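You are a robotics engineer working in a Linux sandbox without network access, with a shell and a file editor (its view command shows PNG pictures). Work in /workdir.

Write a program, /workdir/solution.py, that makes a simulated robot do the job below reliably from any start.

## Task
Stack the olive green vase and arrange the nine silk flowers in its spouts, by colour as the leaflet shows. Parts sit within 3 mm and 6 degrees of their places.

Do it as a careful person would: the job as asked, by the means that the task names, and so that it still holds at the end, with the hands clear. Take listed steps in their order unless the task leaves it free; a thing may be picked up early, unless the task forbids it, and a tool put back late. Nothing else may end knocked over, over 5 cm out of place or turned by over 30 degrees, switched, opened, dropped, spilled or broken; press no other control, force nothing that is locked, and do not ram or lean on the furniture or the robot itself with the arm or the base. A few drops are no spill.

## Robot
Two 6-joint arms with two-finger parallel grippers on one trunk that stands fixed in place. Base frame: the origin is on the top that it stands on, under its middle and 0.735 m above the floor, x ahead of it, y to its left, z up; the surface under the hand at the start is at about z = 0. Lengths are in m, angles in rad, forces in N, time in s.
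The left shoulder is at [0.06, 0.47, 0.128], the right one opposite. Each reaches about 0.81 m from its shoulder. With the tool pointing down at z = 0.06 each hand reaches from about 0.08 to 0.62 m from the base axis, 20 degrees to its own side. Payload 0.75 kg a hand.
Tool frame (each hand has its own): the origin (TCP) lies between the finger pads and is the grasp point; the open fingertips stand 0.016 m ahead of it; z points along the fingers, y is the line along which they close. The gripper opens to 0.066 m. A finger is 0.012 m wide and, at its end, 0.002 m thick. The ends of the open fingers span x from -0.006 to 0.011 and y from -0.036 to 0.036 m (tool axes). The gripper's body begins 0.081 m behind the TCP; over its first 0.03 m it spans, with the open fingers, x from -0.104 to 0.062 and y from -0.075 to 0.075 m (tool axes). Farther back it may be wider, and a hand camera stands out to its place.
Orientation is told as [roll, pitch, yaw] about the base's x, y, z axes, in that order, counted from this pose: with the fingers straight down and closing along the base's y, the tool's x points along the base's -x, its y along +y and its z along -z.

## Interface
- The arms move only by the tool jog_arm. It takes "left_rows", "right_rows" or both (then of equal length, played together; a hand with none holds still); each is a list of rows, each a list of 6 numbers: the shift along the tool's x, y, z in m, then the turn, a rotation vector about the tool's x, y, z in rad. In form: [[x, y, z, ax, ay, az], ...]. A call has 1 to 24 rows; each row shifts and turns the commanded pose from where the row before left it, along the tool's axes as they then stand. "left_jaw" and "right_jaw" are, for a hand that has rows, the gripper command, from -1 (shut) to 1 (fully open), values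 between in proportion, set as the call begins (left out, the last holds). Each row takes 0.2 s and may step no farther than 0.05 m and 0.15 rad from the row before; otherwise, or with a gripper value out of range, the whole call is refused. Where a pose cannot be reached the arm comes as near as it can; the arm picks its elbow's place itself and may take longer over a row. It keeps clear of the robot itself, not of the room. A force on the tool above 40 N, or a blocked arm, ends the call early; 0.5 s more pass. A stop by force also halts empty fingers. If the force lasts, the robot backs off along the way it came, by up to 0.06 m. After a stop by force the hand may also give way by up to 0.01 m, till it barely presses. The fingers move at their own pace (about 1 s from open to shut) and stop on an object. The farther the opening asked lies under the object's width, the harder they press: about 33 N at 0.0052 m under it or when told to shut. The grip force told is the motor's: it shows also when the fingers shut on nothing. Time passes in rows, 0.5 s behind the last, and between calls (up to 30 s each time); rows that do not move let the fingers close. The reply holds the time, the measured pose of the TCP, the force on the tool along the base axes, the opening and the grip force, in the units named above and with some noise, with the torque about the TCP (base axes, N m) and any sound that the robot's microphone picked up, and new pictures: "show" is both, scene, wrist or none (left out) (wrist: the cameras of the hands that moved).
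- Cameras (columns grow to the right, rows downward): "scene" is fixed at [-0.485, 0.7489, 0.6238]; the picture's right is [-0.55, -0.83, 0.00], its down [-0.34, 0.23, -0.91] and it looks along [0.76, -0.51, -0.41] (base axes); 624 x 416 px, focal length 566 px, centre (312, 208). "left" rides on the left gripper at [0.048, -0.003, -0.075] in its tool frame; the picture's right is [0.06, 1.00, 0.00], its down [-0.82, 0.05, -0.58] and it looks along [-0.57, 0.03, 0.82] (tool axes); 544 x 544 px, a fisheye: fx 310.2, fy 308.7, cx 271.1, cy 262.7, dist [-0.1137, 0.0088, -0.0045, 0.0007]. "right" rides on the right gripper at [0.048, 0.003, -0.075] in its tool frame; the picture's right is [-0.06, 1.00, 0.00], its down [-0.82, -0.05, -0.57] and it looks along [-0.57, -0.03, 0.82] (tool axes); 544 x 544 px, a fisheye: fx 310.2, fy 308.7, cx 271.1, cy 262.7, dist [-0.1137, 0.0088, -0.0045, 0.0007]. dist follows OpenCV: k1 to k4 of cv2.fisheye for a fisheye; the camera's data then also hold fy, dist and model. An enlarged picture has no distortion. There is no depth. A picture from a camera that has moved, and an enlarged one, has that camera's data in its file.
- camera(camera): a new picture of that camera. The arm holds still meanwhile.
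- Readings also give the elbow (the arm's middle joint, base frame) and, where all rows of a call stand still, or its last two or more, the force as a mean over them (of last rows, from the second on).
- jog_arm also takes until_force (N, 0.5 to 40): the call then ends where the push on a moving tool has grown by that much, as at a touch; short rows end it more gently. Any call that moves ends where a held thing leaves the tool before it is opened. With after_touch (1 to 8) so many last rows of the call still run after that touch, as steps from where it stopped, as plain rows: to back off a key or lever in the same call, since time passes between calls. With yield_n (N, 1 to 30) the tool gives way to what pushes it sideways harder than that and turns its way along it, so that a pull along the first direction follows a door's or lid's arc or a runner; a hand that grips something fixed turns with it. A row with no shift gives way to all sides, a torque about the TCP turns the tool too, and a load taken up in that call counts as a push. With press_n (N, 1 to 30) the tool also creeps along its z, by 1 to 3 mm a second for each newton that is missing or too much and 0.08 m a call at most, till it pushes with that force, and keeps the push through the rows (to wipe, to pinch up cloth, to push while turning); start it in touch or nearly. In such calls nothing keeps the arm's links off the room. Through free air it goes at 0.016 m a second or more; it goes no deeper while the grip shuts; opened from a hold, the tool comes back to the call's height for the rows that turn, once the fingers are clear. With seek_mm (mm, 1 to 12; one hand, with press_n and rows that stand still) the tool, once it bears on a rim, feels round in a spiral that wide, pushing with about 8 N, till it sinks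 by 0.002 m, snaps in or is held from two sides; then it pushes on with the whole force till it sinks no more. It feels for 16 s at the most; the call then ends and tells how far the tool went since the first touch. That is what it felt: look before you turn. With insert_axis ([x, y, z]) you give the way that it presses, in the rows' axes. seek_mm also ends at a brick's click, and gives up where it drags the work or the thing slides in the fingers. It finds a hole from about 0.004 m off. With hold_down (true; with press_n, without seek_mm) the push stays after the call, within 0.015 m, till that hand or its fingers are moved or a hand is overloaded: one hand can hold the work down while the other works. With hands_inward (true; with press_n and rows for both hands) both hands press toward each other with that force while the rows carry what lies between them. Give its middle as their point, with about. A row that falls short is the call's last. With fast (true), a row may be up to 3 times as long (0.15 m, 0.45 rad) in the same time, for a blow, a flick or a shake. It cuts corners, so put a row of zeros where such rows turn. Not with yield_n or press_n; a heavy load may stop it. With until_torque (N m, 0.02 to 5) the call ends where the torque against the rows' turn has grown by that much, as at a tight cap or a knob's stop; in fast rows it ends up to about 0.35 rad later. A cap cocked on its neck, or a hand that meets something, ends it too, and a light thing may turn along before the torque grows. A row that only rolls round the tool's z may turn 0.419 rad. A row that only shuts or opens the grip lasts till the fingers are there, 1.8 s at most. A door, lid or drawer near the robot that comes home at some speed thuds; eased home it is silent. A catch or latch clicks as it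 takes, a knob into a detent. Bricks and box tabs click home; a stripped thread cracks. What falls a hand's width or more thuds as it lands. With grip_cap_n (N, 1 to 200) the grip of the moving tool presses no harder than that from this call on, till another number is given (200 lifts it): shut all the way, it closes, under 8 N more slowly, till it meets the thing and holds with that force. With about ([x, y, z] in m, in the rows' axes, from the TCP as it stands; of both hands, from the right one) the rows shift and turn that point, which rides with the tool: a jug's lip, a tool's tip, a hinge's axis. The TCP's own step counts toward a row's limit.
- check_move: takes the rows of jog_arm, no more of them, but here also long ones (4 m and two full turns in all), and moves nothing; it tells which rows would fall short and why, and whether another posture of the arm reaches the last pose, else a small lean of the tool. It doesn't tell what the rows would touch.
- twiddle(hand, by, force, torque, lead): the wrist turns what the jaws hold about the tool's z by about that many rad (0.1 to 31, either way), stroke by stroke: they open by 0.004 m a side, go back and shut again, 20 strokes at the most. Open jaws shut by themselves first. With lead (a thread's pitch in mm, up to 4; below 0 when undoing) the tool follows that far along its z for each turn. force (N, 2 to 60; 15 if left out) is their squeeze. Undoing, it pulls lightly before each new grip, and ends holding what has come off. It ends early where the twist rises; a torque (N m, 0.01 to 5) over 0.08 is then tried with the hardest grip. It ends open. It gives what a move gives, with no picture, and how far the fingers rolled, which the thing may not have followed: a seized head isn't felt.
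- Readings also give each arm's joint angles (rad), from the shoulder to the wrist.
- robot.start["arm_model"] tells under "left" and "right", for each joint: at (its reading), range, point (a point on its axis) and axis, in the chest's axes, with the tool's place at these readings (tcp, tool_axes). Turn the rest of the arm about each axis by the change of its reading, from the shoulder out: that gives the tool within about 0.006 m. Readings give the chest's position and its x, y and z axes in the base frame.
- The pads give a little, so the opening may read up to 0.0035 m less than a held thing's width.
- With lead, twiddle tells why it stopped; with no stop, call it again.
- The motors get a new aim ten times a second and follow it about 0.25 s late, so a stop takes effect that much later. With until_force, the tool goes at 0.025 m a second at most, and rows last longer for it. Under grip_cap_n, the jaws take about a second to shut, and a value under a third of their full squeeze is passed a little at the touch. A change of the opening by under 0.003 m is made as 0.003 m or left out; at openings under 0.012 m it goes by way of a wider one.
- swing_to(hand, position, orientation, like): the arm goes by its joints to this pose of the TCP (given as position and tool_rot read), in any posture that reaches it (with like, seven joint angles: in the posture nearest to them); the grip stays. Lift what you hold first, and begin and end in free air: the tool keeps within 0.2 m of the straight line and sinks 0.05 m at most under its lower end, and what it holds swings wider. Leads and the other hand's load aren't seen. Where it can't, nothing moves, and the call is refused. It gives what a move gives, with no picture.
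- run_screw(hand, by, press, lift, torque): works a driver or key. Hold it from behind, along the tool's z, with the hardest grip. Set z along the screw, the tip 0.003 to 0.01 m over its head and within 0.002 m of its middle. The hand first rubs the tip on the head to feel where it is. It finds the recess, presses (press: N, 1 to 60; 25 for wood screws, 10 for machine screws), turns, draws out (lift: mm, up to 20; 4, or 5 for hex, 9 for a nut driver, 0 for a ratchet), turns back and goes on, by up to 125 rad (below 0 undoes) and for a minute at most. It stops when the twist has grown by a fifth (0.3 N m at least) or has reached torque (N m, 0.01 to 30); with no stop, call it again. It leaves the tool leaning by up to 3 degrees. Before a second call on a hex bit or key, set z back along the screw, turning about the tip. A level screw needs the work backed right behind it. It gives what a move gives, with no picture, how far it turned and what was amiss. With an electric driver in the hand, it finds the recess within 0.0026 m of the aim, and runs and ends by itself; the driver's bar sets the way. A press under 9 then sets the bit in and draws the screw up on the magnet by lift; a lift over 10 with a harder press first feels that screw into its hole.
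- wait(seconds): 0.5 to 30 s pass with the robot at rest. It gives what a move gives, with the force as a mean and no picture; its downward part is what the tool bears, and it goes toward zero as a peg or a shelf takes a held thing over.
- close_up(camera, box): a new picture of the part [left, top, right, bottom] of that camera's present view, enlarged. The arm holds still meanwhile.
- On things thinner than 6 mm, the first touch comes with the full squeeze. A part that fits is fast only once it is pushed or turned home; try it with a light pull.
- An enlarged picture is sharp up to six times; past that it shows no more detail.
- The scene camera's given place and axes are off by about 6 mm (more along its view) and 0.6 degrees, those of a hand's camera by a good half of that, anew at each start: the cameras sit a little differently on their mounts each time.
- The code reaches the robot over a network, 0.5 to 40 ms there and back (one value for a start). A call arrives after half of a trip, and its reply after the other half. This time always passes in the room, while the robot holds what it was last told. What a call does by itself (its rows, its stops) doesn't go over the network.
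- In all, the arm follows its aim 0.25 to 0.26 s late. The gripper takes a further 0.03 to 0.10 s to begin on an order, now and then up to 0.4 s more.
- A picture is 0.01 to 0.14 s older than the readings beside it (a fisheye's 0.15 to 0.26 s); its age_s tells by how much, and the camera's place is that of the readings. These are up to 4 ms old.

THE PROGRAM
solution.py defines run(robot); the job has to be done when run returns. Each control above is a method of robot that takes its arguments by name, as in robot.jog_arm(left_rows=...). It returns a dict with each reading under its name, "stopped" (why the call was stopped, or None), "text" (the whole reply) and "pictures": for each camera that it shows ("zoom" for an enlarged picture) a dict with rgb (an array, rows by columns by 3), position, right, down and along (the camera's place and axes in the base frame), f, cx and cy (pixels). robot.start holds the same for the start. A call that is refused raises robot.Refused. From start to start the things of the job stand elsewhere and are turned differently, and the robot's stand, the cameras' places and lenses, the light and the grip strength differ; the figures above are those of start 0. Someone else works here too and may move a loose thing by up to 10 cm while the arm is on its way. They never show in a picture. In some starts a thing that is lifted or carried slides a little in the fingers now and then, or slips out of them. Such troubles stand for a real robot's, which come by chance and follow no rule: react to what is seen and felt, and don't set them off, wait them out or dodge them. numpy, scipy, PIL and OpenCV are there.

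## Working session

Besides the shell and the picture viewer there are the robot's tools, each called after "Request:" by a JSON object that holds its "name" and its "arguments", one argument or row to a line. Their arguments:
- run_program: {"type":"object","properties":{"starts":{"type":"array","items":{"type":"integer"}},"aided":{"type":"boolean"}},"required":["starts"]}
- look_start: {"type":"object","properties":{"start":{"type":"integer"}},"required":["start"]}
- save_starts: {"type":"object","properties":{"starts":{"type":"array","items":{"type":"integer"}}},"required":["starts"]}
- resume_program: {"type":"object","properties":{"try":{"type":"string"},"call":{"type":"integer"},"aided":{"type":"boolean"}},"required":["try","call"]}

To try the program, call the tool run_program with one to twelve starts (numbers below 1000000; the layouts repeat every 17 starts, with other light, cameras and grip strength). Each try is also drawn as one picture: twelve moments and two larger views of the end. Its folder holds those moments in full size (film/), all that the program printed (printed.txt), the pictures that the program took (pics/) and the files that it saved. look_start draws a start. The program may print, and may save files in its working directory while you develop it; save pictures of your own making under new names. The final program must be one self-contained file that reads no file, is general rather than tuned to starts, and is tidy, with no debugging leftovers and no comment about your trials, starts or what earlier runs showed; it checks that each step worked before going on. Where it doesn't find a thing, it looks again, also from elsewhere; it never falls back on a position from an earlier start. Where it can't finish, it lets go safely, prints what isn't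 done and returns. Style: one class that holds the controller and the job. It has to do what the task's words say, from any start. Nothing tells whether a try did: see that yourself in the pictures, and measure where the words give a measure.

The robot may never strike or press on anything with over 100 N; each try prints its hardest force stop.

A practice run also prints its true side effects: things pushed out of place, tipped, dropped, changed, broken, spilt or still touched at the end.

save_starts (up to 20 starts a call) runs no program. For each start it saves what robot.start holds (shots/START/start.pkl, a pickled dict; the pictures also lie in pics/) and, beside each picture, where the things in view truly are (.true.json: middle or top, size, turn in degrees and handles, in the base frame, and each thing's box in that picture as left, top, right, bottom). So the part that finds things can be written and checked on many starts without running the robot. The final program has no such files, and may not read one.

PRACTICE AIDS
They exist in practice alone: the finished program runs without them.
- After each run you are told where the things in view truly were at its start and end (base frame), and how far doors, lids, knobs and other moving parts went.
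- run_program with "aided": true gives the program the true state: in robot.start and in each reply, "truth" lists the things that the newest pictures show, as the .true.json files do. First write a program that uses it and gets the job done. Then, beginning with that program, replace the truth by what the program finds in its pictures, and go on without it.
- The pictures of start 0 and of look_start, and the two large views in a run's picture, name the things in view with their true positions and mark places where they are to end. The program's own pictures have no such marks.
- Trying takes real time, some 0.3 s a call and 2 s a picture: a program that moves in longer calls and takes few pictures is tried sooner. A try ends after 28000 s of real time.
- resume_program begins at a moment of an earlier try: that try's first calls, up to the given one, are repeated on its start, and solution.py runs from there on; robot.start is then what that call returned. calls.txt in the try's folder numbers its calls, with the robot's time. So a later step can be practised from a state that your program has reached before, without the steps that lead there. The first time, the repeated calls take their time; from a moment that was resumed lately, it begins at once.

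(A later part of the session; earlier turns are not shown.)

```bash
cd /workdir && cat src/d_vision.py
```

```text
# ---------------------------------------------------------------- pictures

def lens_of(picture):
    return Record(f=np.array([picture['f'], picture.get('fy', picture['f'])], float),
                  centre=np.array([picture['cx'], picture['cy']], float) - 0.5,
                  dist=picture['dist'] if picture.get('model') == 'fisheye' else None,
                  size=np.array(picture['rgb'].shape[1::-1]))


def camera_of(picture):
    axes = np.stack([picture['right'], picture['down'], picture['along']], axis=1)
    return pose(picture['position'], Rotation.from_matrix(axes).as_matrix())


def bend(lens, angle):
    return angle * np.polyval(np.r_[lens.dist[::-1], 1], angle ** 2)


def project(lens, points):
    """Pixels of points that are given in the camera's frame."""
    points = np.asarray(points, float)
    if lens.dist is None:
        scale = 1 / np.maximum(points[..., 2], 1e-4)
    else:
        radius = length(points[..., :2]) + 1e-12
        scale = bend(lens, np.minimum(np.arctan2(radius, points[..., 2]), 1.5)) / radius
    return lens.centre + lens.f * points[..., :2] * scale[..., None]


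def rays(lens, pixels):
    """Unit directions of pixels in the camera's frame."""
    flat = (np.asarray(pixels, float) - lens.centre) / lens.f
    if lens.dist is not None:
        radius = length(flat) + 1e-12
        table = np.linspace(0, 1.4, 300)
        flat = flat * (np.tan(np.interp(radius, bend(lens, table), table)) / radius)[..., None]
    return unit(np.concatenate([flat, np.ones_like(flat[..., :1])], axis=-1))


def in_picture(lens, pixels, margin=3):
    inside = ((pixels > margin) & (pixels < lens.size - 1 - margin)).all(-1)
    if lens.dist is not None:
        inside &= length(pixels - lens.centre) < 0.94 * lens.f[0] - margin
    return inside


def pick(image, pixels):
    """An image's values at an (n, m, 2) array of pixels."""
    pixels = pixels.astype(np.float32)
    return cv2.remap(image, pixels[..., 0], pixels[..., 1], cv2.INTER_LINEAR,
                     borderMode=cv2.BORDER_REPLICATE)


def view_of(picture):
    """A picture made ready for edge finding: layers of brightness and of greenness."""
    rgb = picture['rgb']
    soft = np.log(cv2.GaussianBlur(rgb.astype(np.float32), (0, 0), 0.8) + 8)
    green = soft @ np.float32([-1.0, 1.35, -0.35])
    bright = np.sqrt(np.exp(soft) @ np.float32([0.35, 0.45, 0.2])) / 5
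    return Record(rgb=rgb, lens=lens_of(picture), camera=camera_of(picture), soft=soft,
                  layers=np.dstack([bright, green]))


def outline(lens, body, frame, screens=(), spacing=5.0):
    """Points on the edges of a body that the camera can see.

    frame is the body's pose in the camera's frame; screens are (shape, pose) pairs of
    other things that may hide it.
    """
    eye = inverse(frame)[:3, 3]
    a, b = body.points[body.edges[:, 0]], body.points[body.edges[:, 1]]
    sides = body.normals[body.faces]
    front = np.einsum('ijk,ik->ij', sides, unit(eye - a))
    drawn = np.isin(body.kinds, ('mouth', 'hole'))
    contour = (front[:, 0] > 0) != (front[:, 1] > 0)
    crease = (front.min(1) > 0) & ((sides[:, 0] * sides[:, 1]).sum(1) < 0.5)
    index = np.flatnonzero(np.where(drawn, front[:, 1] > 0.3, contour | crease))
    span = length(project(lens, carry(frame, a[index])) - project(lens, carry(frame, b[index])))
    count = np.floor(np.minimum(span, 900) / spacing + index * 0.618 % 1).astype(int)
    share = (np.arange(count.sum()) - np.repeat(count.cumsum() - count, count) + 0.5)
    share /= np.repeat(count, count)
    index = np.repeat(index, count)
    points = a[index] + share[:, None] * (b - a)[index]
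    tangent = unit((b - a)[index])
    outward = unit(np.cross(tangent, points - eye))
    lean = np.where(drawn[index, None], sides[index, 0], sides[index].sum(1))
    outward *= np.sign((outward * lean).sum(1))[:, None]
    seen = carry(frame, points)
    keep = (seen[:, 2] > 0.01) & in_picture(lens, project(lens, seen))
    keep &= ~crosses(body, eye, points + 0.25 * MM * unit(sides[index].sum(1)))
    behind = eye + 3 * (points + 0.7 * MM * outward - eye)
    free = contour[index] & ~crosses(body, eye, behind)
    for screen, place in screens:
        into = inverse(place) @ frame
        keep &= ~crosses(screen, carry(into, eye), carry(into, points + 0.25 * MM * outward))
        free &= ~crosses(screen, carry(into, eye), carry(into, behind))
    kinds = body.kinds[index]
    green = (free & np.isin(kinds, ('green', 'smooth'))) | (kinds == 'mouth')
    return Record(points=points[keep], tangent=tangent[keep], outward=outward[keep],
                  green=green[keep], edge=index[keep], share=share[keep])


def on_picture(lens, edge, frame):
    """Pixels and outward pixel normals of outline points."""
    pixels = project(lens, carry(frame, edge.points))
    along = unit(project(lens, carry(frame, edge.points + 1e-4 * edge.tangent)) - pixels)
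    away = project(lens, carry(frame, edge.points + 1e-4 * edge.outward)) - pixels
    normal = along[:, ::-1] * [1, -1]
    return pixels, normal * np.sign((normal * away).sum(1))[:, None]


def edge_strength(slope, green):
    """How much outward slopes of the two layers look like edges, from 0 to 1."""
    bright, colour = np.abs(slope[..., 0]), -slope[..., 1]
    falling = np.maximum(colour, 0)
    strength = np.where(green, falling + np.minimum(0.5 * bright, 2 * falling),
                        np.hypot(bright, 0.4 * colour))
    return strength


def find_edges(view, pixels, normal, green, reach):
    """How far out along each normal the picture's edge lies, and how clear it is."""
    steps = np.arange(-int(reach) - 2, int(reach) + 3, dtype=float)
    line = pixels[:, None] + steps[:, None] * normal[:, None]
    side = normal[:, None, ::-1] * [1.5, -1.5]
    profile = sum(pick(view.layers, line + k * side) for k in (-1, 0, 1)) / 3
    strength = edge_strength((profile[:, 2:] - profile[:, :-2]) / 2, green[:, None])
    middle = strength[:, 1:-1]
    peak = (middle >= strength[:, :-2]) & (middle > strength[:, 2:])
    worth = peak * middle / (middle + 0.04) * np.exp(-0.5 * (steps[2:-2] / (0.7 * reach)) ** 2)
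    best = worth.argmax(1)
    left, top, right = (strength[np.arange(len(best)), best + k] for k in range(3))
    fine = 0.5 * (left - right) / np.minimum(left - 2 * top + right, -1e-9)
    clear = (worth.max(1) > 0) * top ** 2 / (top ** 2 + 0.025 ** 2)
    return steps[best + 2] + np.clip(fine, -0.5, 0.5), clear


def best_shift(view, pixels, normal, green, reach, step=2):
    """The shift in pixels at which an outline lies best on the picture's edges, and its score."""
    if not hasattr(view, 'slopes'):
        soft = cv2.GaussianBlur(view.layers, (0, 0), 1.3)
        view.slopes = np.dstack([cv2.Sobel(soft, -1, 1, 0), cv2.Sobel(soft, -1, 0, 1)]) / 8
    grid = np.arange(-(int(reach) // step), int(reach) // step + 1) * step
    shifts = np.stack(np.meshgrid(grid, grid), axis=-1).reshape(-1, 2)
    few = slice(None, None, max(1, len(pixels) // 150))
    slopes = pick(view.slopes, pixels[few, None] + shifts)
    x, y = (normal[few, k, None, None].astype(np.float32) for k in (0, 1))
    across = edge_strength(slopes[..., :2] * x + slopes[..., 2:] * y, green[few, None])
    along = length(slopes[..., :2] * y - slopes[..., 2:] * x)
    score = (across / (across + 2 * along + 0.025)).mean(0)
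    best = (score * (1 - 0.1 * (length(shifts) / max(reach, 1)) ** 2)).argmax()
    return shifts[best], score[best]


def pixel_rates(lens, points, normal, frame):
    """How outline points move along their normals with a twist of the body's frame."""
    base = project(lens, carry(frame, points))
    return np.stack([((project(lens, carry(nudge(frame, step), points)) - base) * normal).sum(1)
                     for step in np.eye(6) * 1e-5], axis=1) / 1e-5


def track(view, body, frame, stiffness, screens=(), search=0, reaches=(9, 6, 4, 3, 2.5)):
    """Fit a body's pose in the camera's frame to the picture.

    stiffness is the inverse covariance of the given pose, as a twist along its own axes.
    The result tells the pose, the share of the outline that was found, and how firmly the
    picture fixes the pose.
    """
    lens, given = view.lens, frame
    fit = Record(frame=frame, match=0.0, count=0, firmness=np.zeros((6, 6)))
    for stage, reach in enumerate(reaches):
        edge = outline(lens, body, frame, screens)
        if len(edge.points) < 12:
            return fit
        if search and not stage:
            pixels, normal = on_picture(lens, edge, frame)
            shift, _ = best_shift(view, pixels, normal, edge.green, search)
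            rates = pixel_rates(lens, edge.points, normal, frame)
            frame = nudge(frame, np.linalg.solve(rates.T @ rates / 100 + stiffness,
                                                 rates.T @ (normal @ shift) / 100))
        for _ in range(2):
            pixels, normal = on_picture(lens, edge, frame)
            gap, clear = find_edges(view, pixels, normal, edge.green, reach)
            rates = pixel_rates(lens, edge.points, normal, frame)
            drift, step, scale = twist_between(given, frame), np.zeros(6), 0.3 * reach
            for _ in range(4):
                weight = clear / (1 + ((gap - rates @ step) / scale) ** 2) ** 2 / (8 * scale ** 2)
                firmness = rates.T @ (rates * weight[:, None])
                step = np.linalg.solve(firmness + stiffness,
                                       rates.T @ (weight * gap) - stiffness @ drift)
            frame = nudge(frame, step)
    found = (np.abs(gap - rates @ step) < 1.5) & (clear > 0.25)
    return Record(frame=frame, match=found.mean(), count=len(found), firmness=firmness)


def stiffness_of(*spread):
    """The stiffness for spreads in mm (three of them) and in degrees (three)."""
    return np.diag(1 / (np.array(spread) * np.repeat([MM, DEG], 3)) ** 2)


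# ---------------------------------------------------------------- first sight of things

MAP_CELL = 2 * MM
MAP_GRID = np.stack(np.meshgrid(np.arange(0.0, 0.66, MAP_CELL), np.arange(-0.54, 0.54, MAP_CELL),
                                indexing='ij'), axis=-1)


def colour_maps(view, height):
    """Masks of the kit's colours, laid out on a level plane at a height."""
    points = carry(inverse(view.camera), np.dstack([MAP_GRID, np.full(MAP_GRID.shape[:2], height)]))
    pixels = project(view.lens, points)
    seen = in_picture(view.lens, pixels) & (points[..., 2] > 0.02)
    red, green, blue = np.moveaxis(pick(view.soft, pixels), -1, 0)
    warm, deep = red - green, green - blue
    yellow = (warm > 0.02) & (warm < 0.45) & (deep > 1.15) & (green > 4.0)
    masks = {'yellow': yellow,
             'orange': (warm >= 0.45) & (warm + deep > 1.45) & (red > 3.8),
             'white': (np.abs(warm) < 0.2) & (np.abs(deep) < 0.32) & (green > 4.4),
             'green': (0.35 * deep - warm > 0.1) & ~yellow}
    return {name: (mask & seen).astype(np.float32) for name, mask in masks.items()}


def share_within(mask, outer, inner=-1.0):
    """For each cell, the share of a mask that lies in a ring around it; radii in mm."""
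    cells = np.arange(-int(outer * MM / MAP_CELL), int(outer * MM / MAP_CELL) + 1) * MAP_CELL / MM
    radius = np.hypot(*np.meshgrid(cells, cells))
    ring = ((radius <= outer) & (radius > inner)).astype(np.float32)
    return cv2.filter2D(mask, -1, ring / ring.sum())


def peaks(score, least, apart, most=12):
    """The places of a map's highest points, with their scores."""
    score, found = score.copy(), []
    while len(found) < most and score.max() >= least:
        place = MAP_GRID[np.unravel_index(score.argmax(), score.shape)]
        found.append((place, score.max()))
        score[length(MAP_GRID - place) < apart] = -1
    return found


def flower_heads(view, height):
    """(colour, place) of what looks like a flower's head at a height."""
    maps = colour_maps(view, height)
    petals = maps['yellow'] + maps['orange']
    marigold = share_within(petals, 19) - 0.5 * share_within(petals, 34, 26)
    daisy = np.minimum(share_within(petals, 4), share_within(maps['white'], 17, 9))
    heads = [('white', place) for place, _ in peaks(daisy, 0.45, 35 * MM)]
    for place, _ in peaks(marigold, 0.6, 35 * MM):
        near = length(MAP_GRID - place) < 19 * MM
        heads.append((max(('yellow', 'orange'), key=lambda name: maps[name][near].sum()), place))
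    return heads


def upright(place, yaw=0.0, height=BOARD_TOP):
    return pose([place[0], place[1], height], turn(UP * yaw))


def yaw_of(frame):
    return np.arctan2(frame[1, 0], frame[0, 0])


def best_fit(view, body, guesses, stiffness, screens=(), reach=20 * MM, keep=2):
    """The best fit of a body among guessed poses in the base frame, or None.

    reach is how far the guesses may be off across the line of sight.
    """
    into = inverse(view.camera)
    screens = [(screen, into @ place) for screen, place in screens]
    ranked = []
    for guess in guesses:
        frame = into @ guess
        edge = outline(view.lens, body, frame, screens)
        if len(edge.points) >= 12:
            pixels, normal = on_picture(view.lens, edge, frame)
            search = min(view.lens.f[0] * reach / np.median(carry(frame, edge.points)[:, 2]), 90)
            step = 2 if search < 50 else 3
            ranked.append((best_shift(view, pixels, normal, edge.green, search, step)[1],
                           frame, search))
    ranked.sort(key=lambda entry: -entry[0])
    fits = [track(view, body, frame, stiffness, screens, search)
            for _, frame, search in ranked[:keep]]
    if not fits:
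        return None
    fit = max(fits, key=lambda fit: fit.match)
    fit.place = view.camera @ fit.frame
    return fit
```

```bash
cd /workdir && cat src/e_ctrl.py
```

```text
# ---------------------------------------------------------------- the controller and the job

# How far each joint's command runs ahead of the joint, by friction, before the joint moves.
JOINT_PLAY = np.array([3, 18, 8, 4, 5, 3]) * 1e-3
# How far each joint's true angle may lie from its reading.
OFFSET_SPREAD = np.array([1.0, 0.7, 0.7, 3.0, 1.0, 3.0]) * DEG
FULL_OPENING = 66 * MM
TOOL_DOWN = np.diag([-1.0, 1.0, -1.0])


class Florist:
    """Stacks the vase and arranges the flowers, steering by the hands' cameras."""

    class Setback(Exception):
        """A step did not work out and has to be tried anew."""

    def __init__(self, robot):
        self.robot = robot
        self.arms = [self.new_arm(robot.start, name) for name in ('left', 'right')]
        self.read(robot.start)
        for arm in self.arms:
            arm.command = arm.angles.copy()
            arm.aim = tool_at(arm.chain, arm.angles)
            arm.mount = inverse(arm.aim) @ camera_of(robot.start['pictures'][arm.name])
        self.base = self.tier = self.neck = None
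        self.flowers, self.holders, self.views = [], [], []

    @staticmethod
    def new_arm(start, name):
        return Record(name=name, chain=chain_of(start, name), offset=np.zeros(6), load=None,
                      lens=lens_of(start['pictures'][name]), side=1 if name == 'left' else -1,
                      play=np.array([-JOINT_PLAY, JOINT_PLAY]))

    # ------------------------------------------------------------ readings and motion

    def read(self, reply):
        """Take in a reply; the finer reading of the tool's pose sharpens the joint angles."""
        self.stopped = reply.get('stopped')
        for arm in self.arms:
            angles = np.array(reply[arm.name + '_joint angles'])[arm.chain.real]
            told = Rotation.from_euler('xyz', reply[arm.name + '_tool_rot']).as_matrix() @ TOOL_DOWN
            tool = tool_at(arm.chain, angles)
            miss = np.r_[reply[arm.name + '_position'] - tool[:3, 3],
                         turn_vector(told @ tool[:3, :3].T), np.zeros(6)]
            rates = np.vstack([jacobian(arm.chain, angles, tool[:3, 3]), np.eye(6)])
            weight = np.repeat([1 / 0.1, 1 / 0.5, 1 / 0.8], [3, 3, 6])
            arm.angles = angles + np.linalg.lstsq(rates * weight[:, None], miss * weight)[0]
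            arm.opening = reply[arm.name + '_opening']
            arm.grip = reply[arm.name + '_grasp_force']

    @staticmethod
    def posture(arm):
        """The true joint angles, as well as they are known."""
        return arm.angles + arm.offset

    def tool(self, arm):
        return tool_at(arm.chain, self.posture(arm))

    def send(self, arm, commands, opening=None, **options):
        """Play joint commands as rows; a stop raises a setback."""
        rows, aim = [], arm.aim
        for start, end in zip([arm.command, *commands], commands):
            whole = twist_between(aim, tool_at(arm.chain, end))
            count = int(max(length(whole[:3]) / 0.042, length(whole[3:]) / 0.13)) + 1
            for target in tool_at(arm.chain, np.linspace(start, end, count + 1)[1:]):
                rows.append(twist_between(aim, target).tolist())
                aim = target
        if opening is not None:
            options[arm.name + '_jaw'] = float(np.clip(2 * opening / FULL_OPENING - 1, -1, 1))
        size = -(-len(rows) // -(-len(rows) // 24))
        for first in range(0, len(rows), size):
            self.read(self.robot.jog_arm(**{arm.name + '_rows': rows[first:first + size]}, **options))
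            if self.stopped:
                arm.command = arm.angles.copy()
                arm.aim = tool_at(arm.chain, arm.angles)
                raise self.Setback(f'the {arm.name} arm was stopped: {self.stopped}')
        arm.command, arm.aim = np.array(commands[-1]), aim

    def follow(self, arm, postures, learn=0.6, **options):
        """Move through postures, leading each joint by its play, and learn that play."""
        path = np.vstack([arm.angles, np.array(postures) - arm.offset])
        push, heading, mark, commands = arm.command - arm.angles, np.zeros(6), path[0], []
        for here, there in zip(path, path[1:]):
            ahead = np.where(np.abs(there - mark) > 0.6e-3, there - mark, path[-1] - mark)
            moves = np.abs(ahead) > 0.6e-3
            heading = np.where(moves, np.sign(ahead), heading)
            mark = np.where(np.abs(there - mark) > 0.6e-3, there, mark)
            wanted = np.where(moves, np.where(heading > 0, arm.play[1], arm.play[0]), push)
            if not commands and np.abs(wanted - push).max() > 6e-3:
                commands.append(here + push + 0.85 * (wanted - push))
            push = wanted
            commands.append(np.where(heading == 0, arm.command, there + push))
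        self.send(arm, commands + commands[-1:], **options)
        miss = np.clip(path[-1] - arm.angles, -0.01, 0.01) * learn * (heading != 0)
        arm.play += miss * np.where([heading < 0, heading > 0], 1.0, 0.4)
        arm.play = np.clip(arm.play, [-2.2 * JOINT_PLAY - 0.008, -0.008 + 0.3 * JOINT_PLAY],
                           [0.008 - 0.3 * JOINT_PLAY, 2.2 * JOINT_PLAY + 0.008])

    def line(self, arm, start, end, step):
        """The postures along a straight way of the tool, or None if it is out of reach."""
        whole = twist_between(start, end)
        count = int(max(length(whole[:3]) / step, length(whole[3:]) / (6 * step))) + 1
        postures = [solve_arm(arm.chain, nudge(start, whole * k / count))
                    for k in range(1, count + 1)]
        return None if any(posture is None for posture in postures) else np.array(postures)

    def glide(self, arm, target, step=5 * MM, point=(0, 0, 0), within=None, **options):
        """Move the tool along a straight line; with within, trim till a point of it is there."""
        postures = self.line(arm, self.tool(arm), target, step)
        if postures is None or np.abs(postures[0] - self.posture(arm)).max() > 0.5:
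            raise self.Setback(f'the {arm.name} arm cannot reach its aim')
        self.follow(arm, postures, **options)
        for _ in range(4 if within else 0):
            posture = self.posture(arm)
            here = carry(self.tool(arm), point)
            miss = carry(target, point) - here
            if length(miss) < within:
                break
            posture[:3] += np.linalg.solve(jacobian(arm.chain, posture, here)[:3, :3], miss)
            self.follow(arm, [posture])

    def set_jaws(self, arm, opening, rows=2, **options):
        self.send(arm, [arm.command] * rows, opening, **options)

    # ------------------------------------------------------------ keeping clear

    def things(self):
        return [thing for thing in (self.base, self.tier, self.neck, *self.flowers) if thing]

    def arm_beads(self, arm, postures, opening, load=None):
        """Centres and radii of balls that cover an arm and its load, for a stack of postures."""
        links = link_frames(arm.chain, postures)
        hand = hand_beads(opening)
        if load:
            hand = np.vstack([hand, np.c_[carry(load.frame, load.part.balls[:, :3]),
                                          load.part.balls[:, 3]]])
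        shoulder, elbow, wrist = arm.chain.points[[1, 2, 4]] / MM
        groups = [(links[:, 5] @ arm.chain.tool, hand), (links[:, 2], beads(elbow, wrist, 38, 8)),
                  (links[:, 1], beads(shoulder, elbow, 50, 6))]
        centres = [balls[:, :3] @ frames[:, :3, :3].transpose(0, 2, 1) + frames[:, None, :3, 3]
                   for frames, balls in groups]
        return np.concatenate(centres, axis=1), np.hstack([balls[:, 3] for _, balls in groups])

    def obstacles(self, arm, ignore=(), other_arm=True):
        held = [other.load.thing for other in self.arms if other.load]
        balls = [STAND] + [np.c_[carry(thing.frame, thing.part.balls[:, :3]), thing.part.balls[:, 3]]
                           for thing in self.things() + self.holders
                           if not any(thing is other for other in (*ignore, *held))]
        for other in self.arms:
            if other is not arm and other_arm:
                centres, radii = self.arm_beads(other, [self.posture(other)], other.opening, other.load)
                balls.append(np.c_[centres[0], radii + 15 * MM])
        return np.vstack(balls)

    def clearance(self, arm, postures, obstacles, opening, load=None):
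        """The least gap in each posture to obstacles, the table and what stands behind the kit."""
        centres, radii = self.arm_beads(arm, postures, opening, load)
        gaps = []
        for balls in centres:
            apart = (balls ** 2).sum(1)[:, None] + (obstacles[:, :3] ** 2).sum(1)
            apart = np.sqrt(np.maximum(apart - 2 * balls @ obstacles[:, :3].T, 0))
            gaps.append((apart - obstacles[:, 3] - radii[:, None]).min())
        gaps = np.minimum(gaps, (centres[..., 2] - radii).min(1) - BOARD_TOP)
        if self.holders:
            ahead = turn(UP * wrapped(4 * yaw_of(self.holders[0].frame)) / 4)[:, 0]
            edge = max(holder.frame[:3, 3] @ ahead for holder in self.holders) + 0.10
            free = np.maximum(edge - centres @ ahead, centres[..., 2] - 0.28) - radii
            gaps = np.minimum(gaps, free.min(1))
        return gaps

    @staticmethod
    def ease(arm, postures):
        """How far postures keep from the joints' limits, a straight elbow and a straight wrist."""
        postures = np.atleast_2d(postures)
        low, high = arm.chain.limits.T
        return np.minimum(np.minimum(postures - low, high - postures).min(1) - 0.1,
                          np.minimum(postures[:, 4] - 0.3, postures[:, 2] - 0.55)).min()

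    @staticmethod
    def spread_out(arm, corners, step):
        """Postures along straight stretches in joint space, about a step of the hand apart."""
        reach = np.array([0.5, 0.5, 0.4, 0.25, 0.25, 0.2])
        return np.vstack([np.linspace(a, b, int(length((b - a) * reach) / step) + 2)[1:]
                          for a, b in zip(corners, corners[1:])])

    def raised(self, arm, posture):
        """A posture and others with the hand lifted and drawn toward the shoulder."""
        tool = tool_at(arm.chain, posture)
        home = unit((arm.chain.points[1] - tool[:3, 3]) * [1, 1, 0])
        moves = [UP * lift + home * back + tool[:3, 2] * -out for lift, back, out in
                 ((0.07, 0, 0), (0.14, 0, 0), (0.02, 0, 0.07), (0.1, 0, 0.06), (0.21, 0.05, 0))]
        found = [solve_arm(arm.chain, shifted(tool, move)) for move in moves]
        return [posture] + [other for other in found if other is not None
                            and self.ease(arm, other) > -0.12 and np.abs(other - posture).max() < 1.6]

    def route(self, arm, goal, opening):
        """The corners of a short way to a posture that keeps clear of everything, or None."""
        start, obstacles = self.posture(arm), self.obstacles(arm)
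        ends = self.clearance(arm, [start, goal], obstacles, opening, arm.load)
        checked = {}

        def free(a, b):
            key = (a.tobytes(), b.tobytes())
            if key not in checked:
                postures = self.spread_out(arm, [a, b], 12 * MM)
                places = tool_at(arm.chain, postures)[:, :3, 3]
                needed = np.full(len(postures), 25 * MM)
                for end, gap in zip((start, goal), ends):
                    away = length(places - tool_at(arm.chain, end)[:3, 3])
                    needed = np.minimum(needed, min(gap, 15 * MM) - 2 * MM + 0.12 * away)
                checked[key] = (self.clearance(arm, postures, obstacles, opening, arm.load)
                                >= needed).all()
            return checked[key]

        high = solve_arm(arm.chain, pose([0.22, arm.side * 0.24, 0.35], axes_along(
            [0.4, -0.5 * arm.side, -0.75], -UP)))
        ways = [[start, first, *middle, last, goal] for first in self.raised(arm, start)
                for last in self.raised(arm, goal) for middle in ([], [high])]
        ways = [[a for a, b in zip(way, way[1:] + [None]) if a is not b] for way in ways]
        ways.sort(key=lambda way: len(self.spread_out(arm, way, 10 * MM)))
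        return next((way for way in ways if all(free(a, b) for a, b in zip(way, way[1:]))), None)

    def travel(self, arm, target, opening=None):
        """Go to a tool pose by a clear way, with the other arm out of it."""
        goal = solve_arm(arm.chain, target)
        if goal is None:
            raise self.Setback(f'the {arm.name} arm cannot reach its aim')
        way = self.route(arm, goal, max(arm.opening, opening or 0))
        if way is None:
            raise self.Setback(f'the {arm.name} arm finds no clear way')
        postures = self.spread_out(arm, way, 2 * MM)
        share = np.linspace(0, 1, len(postures) // 14 + 4)[1:]
        share = 0.45 * share + 0.55 * share ** 2 * (3 - 2 * share)
        self.follow(arm, postures[np.round(share * (len(postures) - 1)).astype(int)],
                    learn=0.3, opening=opening)
        if np.abs(self.posture(arm) - goal).max() > 0.12:
            raise self.Setback(f'the {arm.name} arm did not arrive')

    def park(self, arm):
        rest = pose([0.24, arm.side * 0.33, 0.3], axes_along([0.3, -0.25 * arm.side, -1], -UP))
        if length(self.tool(arm)[:3, 3] - rest[:3, 3]) > 30 * MM:
            self.travel(arm, rest)

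    def make_room(self, arm):
        for other in self.arms:
            if other is not arm:
                self.park(other)
```

```bash
cd /workdir && cat src/f_see.py dev/hooks.py dev/t1.py dev/base.py
```

```text
    # ------------------------------------------------------------ looking

    def camera(self, arm):
        return self.tool(arm) @ arm.mount

    def look(self, arm, points=None, margin=16):
        """A picture from a hand, enlarged around points of the base frame if any are given."""
        if points is None:
            picture = self.robot.camera(camera=arm.name)['pictures'][arm.name]
        else:
            seen = carry(inverse(self.camera(arm)), points)
            pixels = project(arm.lens, seen[unit(seen)[:, 2] > min(0.62, unit(seen)[:, 2].max() - 0.1)])
            low = np.clip(pixels.min(0) - margin, 8, arm.lens.size - 108)
            high = np.clip(pixels.max(0) + margin, low + 100, arm.lens.size - 8)
            box = [int(value) for value in (*low, *high)]
            picture = self.robot.close_up(camera=arm.name, box=box)['pictures']['zoom']
        view = view_of(picture)
        view.camera, view.arm, view.angles = self.camera(arm), arm, arm.angles.copy()
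        view.opening = arm.opening
        return view

    def screens(self, view, ignore=()):
        """What may hide things in a view, as (shape, pose in the base frame) pairs."""
        held = [arm.load.thing for arm in self.arms if arm.load]
        found = [(thing.part.shape, thing.frame) for thing in self.things()
                 if not any(thing is other for other in (*ignore, *held))]
        if view.arm:
            tool, load = view.camera @ inverse(view.arm.mount), view.arm.load
            found.append((fingers(view.opening, whole=True), tool))
            if load and not any(load.thing is other for other in ignore):
                found.append((load.part.shape, tool @ load.frame))
        return found

    def viewpoint(self, arm, target, swing, dip, distance):
        """The tool pose that shows a point between and ahead of the fingers.

        The line of sight is swung from the shoulder's direction and dips by these degrees.
        """
        level = turn(UP * swing * DEG) @ unit((target - arm.chain.points[1]) * [1, 1, 0])
        sight = level * np.cos(dip * DEG) - UP * np.sin(dip * DEG)
        axes = axes_along(sight, -UP) @ turn([0, 0.3, 0])
        return pose(target - sight * distance - axes @ arm.mount[:3, 3], axes)

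    def go_and_see(self, arm, target, swing, dip, distance):
        """Bring a hand's camera to a viewpoint above the kit; False if it cannot get there."""
        tool = self.viewpoint(arm, np.asarray(target, float), swing, dip, distance)
        posture = solve_arm(arm.chain, tool)
        if posture is None or self.ease(arm, posture) < 0 or tool[2, 3] < 0.18:
            return False
        self.make_room(arm)
        if self.clearance(arm, [posture], self.obstacles(arm), FULL_OPENING, arm.load)[0] < 20 * MM:
            return False
        try:
            self.travel(arm, tool)
        except self.Setback:
            return False
        return True

    def fit_camera(self, arm):
        """Find where the camera sits on its hand from the sight of the fingertips."""
        tips = carry(self.tool(arm), [[x, y, 0.016] for x in (0.016, -0.02) for y in (-0.05, 0.05)])
        view = self.look(arm, tips)
        guesses = [shifted(inverse(arm.mount), UP * depth * MM) for depth in (-8, -4, 0, 4, 8)]
        fit = max((track(view, fingers(arm.opening), guess, stiffness_of(5, 5, 5, 0.1, 0.1, 0.1),
                         search=45, reaches=(14, 9, 6, 4, 3, 2.5)) for guess in guesses),
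                  key=lambda fit: fit.match)
        if fit.match > getattr(arm, 'mount_match', 0):
            arm.mount, arm.mount_match = inverse(fit.frame), fit.match

    def find_part(self, view, part, slack=1.0):
        """Search a view for a part of the vase standing on the board; a fit or None."""
        others = [thing for thing in (self.base, self.tier, self.neck) if thing]
        size = np.ptp(part.shape.points[:, 0]) / MM
        green = share_within(colour_maps(view, BOARD_TOP + part.middle)['green'], 0.36 * size)
        for thing in others:
            green[length(MAP_GRID - thing.frame[:2, 3]) < thing.part.shape.points[:, 0].max()] = 0
        yaws = np.arange(0, 90, 15 if part.square else 90) * DEG
        guesses = [upright(place, yaw) for place, _ in peaks(green, 0.35, 0.5 * size * MM, 6)
                   for yaw in yaws]
        tilt = 1 + 2 * slack
        fit = best_fit(view, part.shape, guesses, stiffness_of(25, 25, 3 + 9 * slack, tilt, tilt, 10),
                       self.screens(view), reach=25 * MM, keep=4)
        return fit if fit and fit.match > 0.62 and fit.count > 0.45 * size else None

    def sweep(self, arms=None):
        """Look over the work area from ever more viewpoints, giving a view from each."""
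        for x, y, swing, dip in ((0.3, 0.08, 0, 62), (0.3, 0.27, -40, 58), (0.4, 0.2, 15, 50),
                                 (0.18, 0.15, 0, 70), (0.45, 0.0, 0, 55), (0.33, 0.36, 0, 72),
                                 (0.3, 0.1, -45, 50), (0.3, 0.1, 45, 50)):
            for arm in arms or self.arms:
                if self.go_and_see(arm, [x, arm.side * y, 0.05], -arm.side * swing, dip, 0.33):
                    yield self.look(arm)

    def calibrate(self):
        """Find the base, view it from many postures, and fit the joints' offsets to that."""
        for arm in self.arms:
            self.fit_camera(arm)
        fit = next(filter(None, (self.find_part(view, BASE) for view in self.sweep())), None)
        if not fit:
            raise self.Setback('the vase base was not found')
        self.base = Record(part=BASE, frame=upright(fit.place[:3, 3], yaw_of(fit.place)))
        sightings = []
        for arm in self.arms:
            for swing, dip in ((0, 62), (-50, 42), (-15, 36), (25, 38), (55, 52)):
                middle = carry(self.base.frame, UP * BASE.middle)
                if not self.go_and_see(arm, middle, arm.side * swing, dip, 0.265):
                    continue
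                if arm.mount_match < 0.9:
                    self.fit_camera(arm)
                view = self.look(arm, carry(self.base.frame, BASE.shape.points), margin=28)
                fit = best_fit(view, BASE.shape, self.turned(self.base.frame, (0, -6, 6)),
                               stiffness_of(15, 15, 12, 3, 3, 5), self.screens(view, [self.base]),
                               reach=35 * MM)
                if fit and fit.match > 0.65:
                    sightings.append((arm, view.angles, fit.frame))
                    self.fit_offsets(sightings)
        if min(sum(seen[0] is arm for seen in sightings) for arm in self.arms) < 2:
            raise self.Setback('the vase base was not seen well enough')

    @staticmethod
    def turned(frame, degrees):
        return [nudge(frame, [0, 0, 0, 0, 0, angle * DEG]) for angle in degrees]

    def fit_offsets(self, sightings):
        """Fit the joints' offsets and the base's place to all sightings of the base."""
        def misses(values):
            base = upright(values[12:14], values[15], values[14])
            out = [values[:12] / np.tile(OFFSET_SPREAD, 2), [(values[14] - BOARD_TOP) / MM]]
            for arm, angles, frame in sightings:
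                offset = values[:6] if arm is self.arms[0] else values[6:12]
                out.append(twist_between(tool_at(arm.chain, angles + offset),
                                         base @ inverse(arm.mount @ frame))
                           / np.repeat([1.5 * MM, 0.5 * DEG], 3))
            return np.hstack(out)

        start = np.r_[self.arms[0].offset, self.arms[1].offset, self.base.frame[:3, 3],
                      yaw_of(self.base.frame)]
        values = least_squares(misses, start, loss='soft_l1', f_scale=2, x_scale=0.01, ftol=1e-4).x
        self.arms[0].offset, self.arms[1].offset = values[:6], values[6:12]
        self.base.frame = upright(values[12:14], values[15])

    def note_flowers(self, view):
        """Add the flowers in a view whose heads stand on stems in holders."""
        yaws = [yaw_of(self.holders[0].frame)] if self.holders else np.arange(0, 90, 15) * DEG
        for colour, place in flower_heads(view, BOARD_TOP + HEAD_HEIGHT):
            if any(length(thing.frame[:2, 3] - place) < 40 * MM for thing in self.things()):
                continue
            fit = best_fit(view, HELD_FLOWER, [upright(place, yaw) for yaw in yaws],
                           stiffness_of(6, 6, 1.5, 0.4, 0.4, 8), self.screens(view), reach=9 * MM)
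            if fit and fit.match > 0.6 and fit.count >= 20:
                frame = upright(fit.place[:3, 3], yaw_of(fit.place))
                holder = Record(part=FLOWER_HOLDER, frame=frame)
                self.holders.append(holder)
                self.flowers.append(Record(part=FLOWER, frame=frame, colour=colour, holder=holder,
                                           done=False))

    def survey(self):
        """Find the tier, the neck and the nine flowers."""
        for view in self.sweep():
            self.note_flowers(view)
            for name, part in (('tier', TIER), ('neck', NECK)):
                fit = None if getattr(self, name) else self.find_part(view, part, slack=0)
                if fit:
                    frame = upright(fit.place[:3, 3], yaw_of(fit.place))
                    setattr(self, name, Record(part=part, frame=frame, holder=None, done=False))
            if self.tier and self.neck and len(self.flowers) >= 9:
                return


# ======== development hooks (not part of the final program)
import pickle, time, os
np.set_printoptions(precision=1, suppress=True, linewidth=220)
LOG = open('log.txt', 'w')
T0 = time.time()
CALLS = [0]
VIEWS = []
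def log(*a):
    print('%4d %4.0fs' % (CALLS[0], time.time() - T0), *a, file=LOG, flush=True)
class Spy:
    def __init__(s, r): s._r = r; s.start = r.start; s.Refused = r.Refused; s.last = r.start
    def __getattr__(s, n):
        f = getattr(s._r, n)
        def call(**k):
            CALLS[0] += 1
            r = f(**k)
            if 'time' in r: s.last = r
            if r.get('stopped'): log('STOPPED', n, r['stopped'])
            return r
        return call
_track = track
def track(view, body, frame, stiffness, screens=(), search=0, **k):
    fit = _track(view, body, frame, stiffness, screens, search, **k)
    if hasattr(view, 'fits'): view.fits.append((body, frame, fit.frame, fit.match, fit.count, screens, stiffness))
    return fit
def flush_views():
    os.makedirs('v', exist_ok=True)
    for v in VIEWS:
        im = (255 * (v.rgb[..., ::-1] / 255.) ** 0.7).astype(np.uint8).copy()
        best = {}
        for f in v.fits:
            key = (len(f[0].points), tuple(np.round(f[2][:3, 3] / 0.05)))
            if key not in best or f[3] > best[key][3]: best[key] = f
        for k, (body, f0, f1, m, n, screens, _) in enumerate(best.values()):
            e = outline(v.lens, body, f1, screens, 3)
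            px, _ = on_picture(v.lens, e, f1)
            for p, g in zip(px, e.green): im[int(round(p[1])), int(round(p[0]))] = (255, 0, 255) if g else (255, 255, 0)
            if len(px): cv2.putText(im, '%.2f' % m, tuple(np.clip(px.mean(0), 12, 500).astype(int)), 0, 0.45, (0, 255, 255), 1)
        cv2.putText(im, '%d %s' % (v.call, v.arm.name if v.arm else 'scene'), (4, 14), 0, 0.5, (0, 255, 255), 1)
        cv2.imwrite('v/%04d.jpg' % v.call, im, [cv2.IMWRITE_JPEG_QUALITY, 92])
        pickle.dump(dict(rgb=cv2.imencode('.png', v.rgb)[1], lens=v.lens, camera=v.camera, opening=v.opening, arm=v.arm and v.arm.name, mount=v.arm and v.arm.mount,
                         fits=[(len(f[0].points),) + f[1:5] + f[6:] for f in v.fits]), open('v/%04d.pkl' % v.call, 'wb'))
    VIEWS.clear()
class Dev(Florist):
    def look(self, *a, **k):
        flush_views()
        v = super().look(*a, **k); v.fits = []; v.call = CALLS[0]; VIEWS.append(v)
        return v
    def follow(self, arm, postures, **k):
        q0 = self.posture(arm)
        super().follow(arm, postures, **k)
        e = twist_between(tool_at(arm.chain, postures[-1]), self.tool(arm))
        log('  move', arm.name[0], len(postures), 'd%.0f' % (length(tool_at(arm.chain, q0)[:3, 3] - self.tool(arm)[:3, 3]) * 1e3), 'err', e[:3] * 1e3, 'dq', (postures[-1] - q0) * 1e3, 'qerr', (self.posture(arm) - postures[-1]) * 1e3, 'F', self.robot.last[arm.name + '_wrist_force'], 'o%.1f' % (arm.opening * 1e3))
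def show(f):
    return '%s yaw %.1f tilt %.1f' % (f[:3, 3] * 1e3, yaw_of(f) / DEG, np.arccos(min(1, f[2, 2])) / DEG)
def run(robot):
    f = Dev(Spy(robot))
    try:
        f.calibrate()
        for a in f.arms: log('CAL', a.name, a.offset / DEG, a.mount[:3, 3] * 1e3, round(a.mount_match, 2))
        f.survey()
        for t in f.things(): log('THING', t.part.name, getattr(t, 'colour', ''), show(t.frame))
    finally:
        flush_views()
import numpy as np, pickle, time
from scipy.spatial.transform import Rotation as Rot
R0=np.diag([-1.,1,-1])
def rpy2R(r): return Rot.from_euler('xyz',r).as_matrix()@R0
def R2rpy(R): return Rot.from_matrix(R@R0).as_euler('xyz')
def rv(v): return Rot.from_rotvec(v).as_matrix()
def lg(R): return Rot.from_matrix(R).as_rotvec()
class Dev:
    def __init__(s,robot):
        s.r=robot; s.last=robot.start; s.log=[]
        s.cmd={h:s.pose(h) for h in ('left','right')}
    def pose(s,h): return np.array(s.last[h+'_position']),rpy2R(s.last[h+'_tool_rot'])
    def rows(s,h,p,R,step=0.03,turn=0.12):
        p0,Ra=s.cmd[h]; w=lg(Ra.T@R)
        n=max(1,int(np.ceil(max(np.linalg.norm(p-p0)/step,np.linalg.norm(w)/turn))))
        out=[]
        for k in range(n):
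            Rk=Ra@rv(w*k/n)
            out.append([*map(float,Rk.T@(p-p0)/n),*map(float,w/n)])
        return out
    def go(s,h,p,R=None,step=0.03,turn=0.12,hold=0,tag='',**kw):
        p=np.array(p,float); R=s.cmd[h][1] if R is None else R
        rows=s.rows(h,p,R,step,turn)+[[0]*6]*hold
        if 'jaw' in kw: kw[h+'_jaw']=kw.pop('jaw')
        for i in range(0,len(rows),24):
            s.last=s.r.jog_arm(**{h+'_rows':rows[i:i+24]},**kw)
        s.cmd[h]=(p,R); s.rep(h,tag)
        return s.last
    def swing(s,h,p,R,like=None,tag=''):
        kw={} if like is None else {'like':list(map(float,like))}
        s.last=s.r.swing_to(hand=h,position=list(map(float,p)),orientation=list(map(float,R2rpy(R))),**kw)
        s.cmd[h]=(np.array(p,float),R); s.rep(h,tag)
    def rep(s,h,tag=''):
        p,R=s.pose(h); pc,Rc=s.cmd[h]
        print(tag,h[0],'t%.1f'%s.last['time'],'p',p,'e',np.round((p-pc)*1e3,1),'r',np.round(np.degrees(lg(R@Rc.T)),1),'F',s.last[h+'_wrist_force'],'o',s.last[h+'_opening'],s.last[h+'_grasp_force'],s.last['stopped'] or '')
    def pic(s,c,box=None,tag=''):
        r=s.r.camera(camera=c) if box is None else s.r.close_up(camera=c,box=list(box))
        p=r['pictures'][c if box is None else 'zoom']
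        s.log.append(dict(tag=tag,cam=c,box=box,pic=p,read={k:v for k,v in s.last.items() if k not in('pictures','arm_model')},truth=r.get('truth')))
        return p
    def save(s): pickle.dump(s.log,open('log.pkl','wb'))
def frame(z,xh):
    z=np.array(z,float);z/=np.linalg.norm(z);x=np.array(xh,float);x-=z*(x@z);x/=np.linalg.norm(x)
    return np.stack([x,np.cross(z,x),z],1)
class Kin:
    def __init__(s,start,h):
        m=start['arm_model'][h]; i=[0,1,3,4,5,6]
        c=np.array(start['chest position'])
        s.at=np.array(m['at'])[i]; s.pt=np.array(m['point'])[i]+c; s.ax=np.array(m['axis'])[i]
        s.ax/=np.linalg.norm(s.ax,axis=1)[:,None]
        s.lim=np.array(m['range'])[i]; s.tcp=np.array(m['tcp'])+c
        u,_,vt=np.linalg.svd(np.array(m['tool_axes']).T); s.R=u@vt
    def fk(s,q,jac=False):
        R=np.eye(3);t=np.zeros(3);A=[];P=[]
        for k in range(6):
            A.append(R@s.ax[k]);P.append(R@s.pt[k]+t)
            Rk=rv(s.ax[k]*(q[k]-s.at[k])); t=t+R@(s.pt[k]-Rk@s.pt[k]); R=R@Rk
        p=R@s.tcp+t
        if not jac: return p,R@s.R
        A=np.array(A);P=np.array(P)
        return p,R@s.R,np.vstack([np.cross(A,p-P).T,A.T])
    def ik(s,p,R,q):
        q=np.array(q,float)
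        for _ in range(30):
            pp,RR,J=s.fk(q,True); e=np.r_[p-pp,lg(R@RR.T)]
            if np.abs(e).max()<1e-7: break
            q+=np.clip(np.linalg.solve(J.T@J+1e-6*np.eye(6),J.T@e),-.3,.3)
        return q
def q6(r,h): return np.array(r[h+'_joint angles'])[[0,1,3,4,5,6]]
def project(p,X):
    X=np.atleast_2d(X)-p['position']; c=np.c_[X@p['right'],X@p['down'],X@p['along']]
    if p.get('model')=='fisheye':
        r=np.hypot(c[:,0],c[:,1])+1e-12; th=np.arctan2(r,c[:,2]); k=p['dist']
        s=th*(1+k[0]*th**2+k[1]*th**4+k[2]*th**6+k[3]*th**8)/r
    else: s=1/c[:,2]
    return np.c_[p['cx']+p['f']*c[:,0]*s,p['cy']+p.get('fy',p['f'])*c[:,1]*s]
def view_pose(T,az,el,dist,up=0.3):
    a,e=np.radians([az,el]); ray=np.array([np.cos(a)*np.cos(e),np.sin(a)*np.cos(e),-np.sin(e)])
    R=frame(ray,[0,0,-1])@rv([0,0.61-up,0])
    return np.array(T)-ray*dist-R@[0.048,0,-0.075],R
```

View /workdir/start0/pics/000_scene.png

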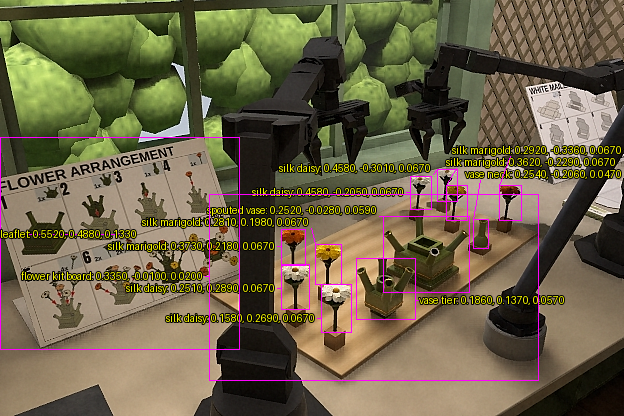

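```bash
cd /workdir && ls runs/008_start1 runs/008_start1/v runs/008_start6/v; grep -v move runs/008_start1/log.txt; grep -v move runs/008_start6/log.txt; cat mont.py
```

```text
runs/008_start1:
calls.txt
film
film.png
log.txt
pics
printed.txt
solution.py
v

runs/008_start1/v:
0001.jpg
0001.pkl
0002.jpg
0002.pkl
0006.jpg
0006.pkl
0008.jpg
0008.pkl
0010.jpg
0010.pkl
0012.jpg
0012.pkl
0014.jpg
0014.pkl
0016.jpg
0016.pkl
0020.jpg
0020.pkl
0022.jpg
0022.pkl
0024.jpg
0024.pkl
0026.jpg
0026.pkl
0028.jpg
0028.pkl
0032.jpg
0032.pkl
0035.jpg
0035.pkl
0038.jpg
0038.pkl
0041.jpg
0041.pkl
0044.jpg
0044.pkl
0047.jpg
0047.pkl
0050.jpg
0050.pkl
0053.jpg
0053.pkl
0057.jpg
0057.pkl
0062.jpg
0062.pkl
0066.jpg
0066.pkl
0069.jpg
0069.pkl
0073.jpg
0073.pkl
0078.jpg
0078.pkl
0082.jpg
0082.pkl
0085.jpg
0085.pkl

runs/008_start6/v:
0001.jpg
0001.pkl
0002.jpg
0002.pkl
0006.jpg
0006.pkl
0008.jpg
0008.pkl
0010.jpg
0010.pkl
0012.jpg
0012.pkl
0014.jpg
0014.pkl
0016.jpg
0016.pkl
0020.jpg
0020.pkl
0022.jpg
0022.pkl
0024.jpg
0024.pkl
0027.jpg
0027.pkl
0029.jpg
0029.pkl
0033.jpg
0033.pkl
0036.jpg
0036.pkl
0039.jpg
0039.pkl
0042.jpg
0042.pkl
0045.jpg
0045.pkl
0048.jpg
0048.pkl
0051.jpg
0051.pkl
0054.jpg
0054.pkl
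0058.jpg
0058.pkl
0063.jpg
0063.pkl
0067.jpg
0067.pkl
0070.jpg
0070.pkl
0074.jpg
0074.pkl
0079.jpg
0079.pkl
0083.jpg
0083.pkl
0086.jpg
0086.pkl
  28   74s CAL left [-0.6 -0.1  0.1  2.6  0.1  2.4] [ 46.5   0.  -71.9] 0.9
  28   74s CAL right [ 0.4  0.3 -0.2 -0.2 -0.3 -0.8] [ 46.1  -0.1 -67.8] 0.96
  85  224s THING vase base  [250.1 -28.2  10. ] yaw 12.2 tilt 0.0
  85  224s THING vase tier  [184.9 136.3  10. ] yaw 11.8 tilt 0.0
  85  224s THING vase neck  [ 254.4 -204.8   10. ] yaw 0.0 tilt 0.0
  85  224s THING flower white [298.  199.8  10. ] yaw 61.5 tilt 0.0
  85  224s THING flower orange [342.3 306.3  10. ] yaw 13.4 tilt 0.0
  85  224s THING flower orange [371.9 216.   10. ] yaw 13.2 tilt 0.0
  85  224s THING flower orange [ 290.8 -319.3   10. ] yaw 0.9 tilt 0.0
  85  224s THING flower yellow [ 357.  -213.2   10. ] yaw 15.2 tilt 0.0
  85  224s THING flower white [ 454.7 -200.8   10. ] yaw 62.3 tilt 0.0
  29   74s CAL left [-0.3  0.4  0.   1.3  2.  -3. ] [ 48.9  -3.  -72.8] 0.97
  29   74s CAL right [ 1.8  0.8 -0.4 -3.7  0.5 -0.7] [ 46.7   5.3 -72.1] 0.91
  86  217s THING vase base  [245.2 -28.2  10. ] yaw 12.6 tilt 0.0
  86  217s THING vase tier  [181.  137.1  10. ] yaw 11.1 tilt 0.0
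  86  217s THING vase neck  [200.3  13.6  10. ] yaw 0.0 tilt 0.0
  86  217s THING flower yellow [ 354.2 -211.7   10. ] yaw 14.9 tilt 0.0
  86  217s THING flower orange [366. 218.  10.] yaw 14.1 tilt 0.0
  86  217s THING flower orange [330.2 303.5  10. ] yaw 31.6 tilt 0.0
  86  217s THING flower yellow [273.6 198.5  10. ] yaw 15.1 tilt 0.0
  86  217s THING flower orange [ 288.3 -334.3   10. ] yaw 13.4 tilt 0.0
import sys
from PIL import Image
def mont(files,out,cols,scale=1.0):
    ims=[Image.open(f).convert('RGB') for f in files]
    w=int(max(i.width for i in ims)*scale);h=int(max(i.height for i in ims)*scale)
    rows=(len(ims)+cols-1)//cols
    W=Image.new('RGB',(w*cols,h*rows))
    for k,im in enumerate(ims):
        im=im.resize((int(im.width*scale),int(im.height*scale)),Image.LANCZOS)
        W.paste(im,((k%cols)*w,(k//cols)*h))
    W.save(out)
if __name__=='__main__':
    mont(sys.argv[4:],sys.argv[1],int(sys.argv[2]),float(sys.argv[3]))
```

```bash
cd /workdir && cd runs/008_start1/v && python3 ../../../mont.py /tmp/m.png 3 0.9 0032.jpg 0035.jpg 0038.jpg 0041.jpg 0044.jpg 0047.jpg
```

```text
(no output)
```

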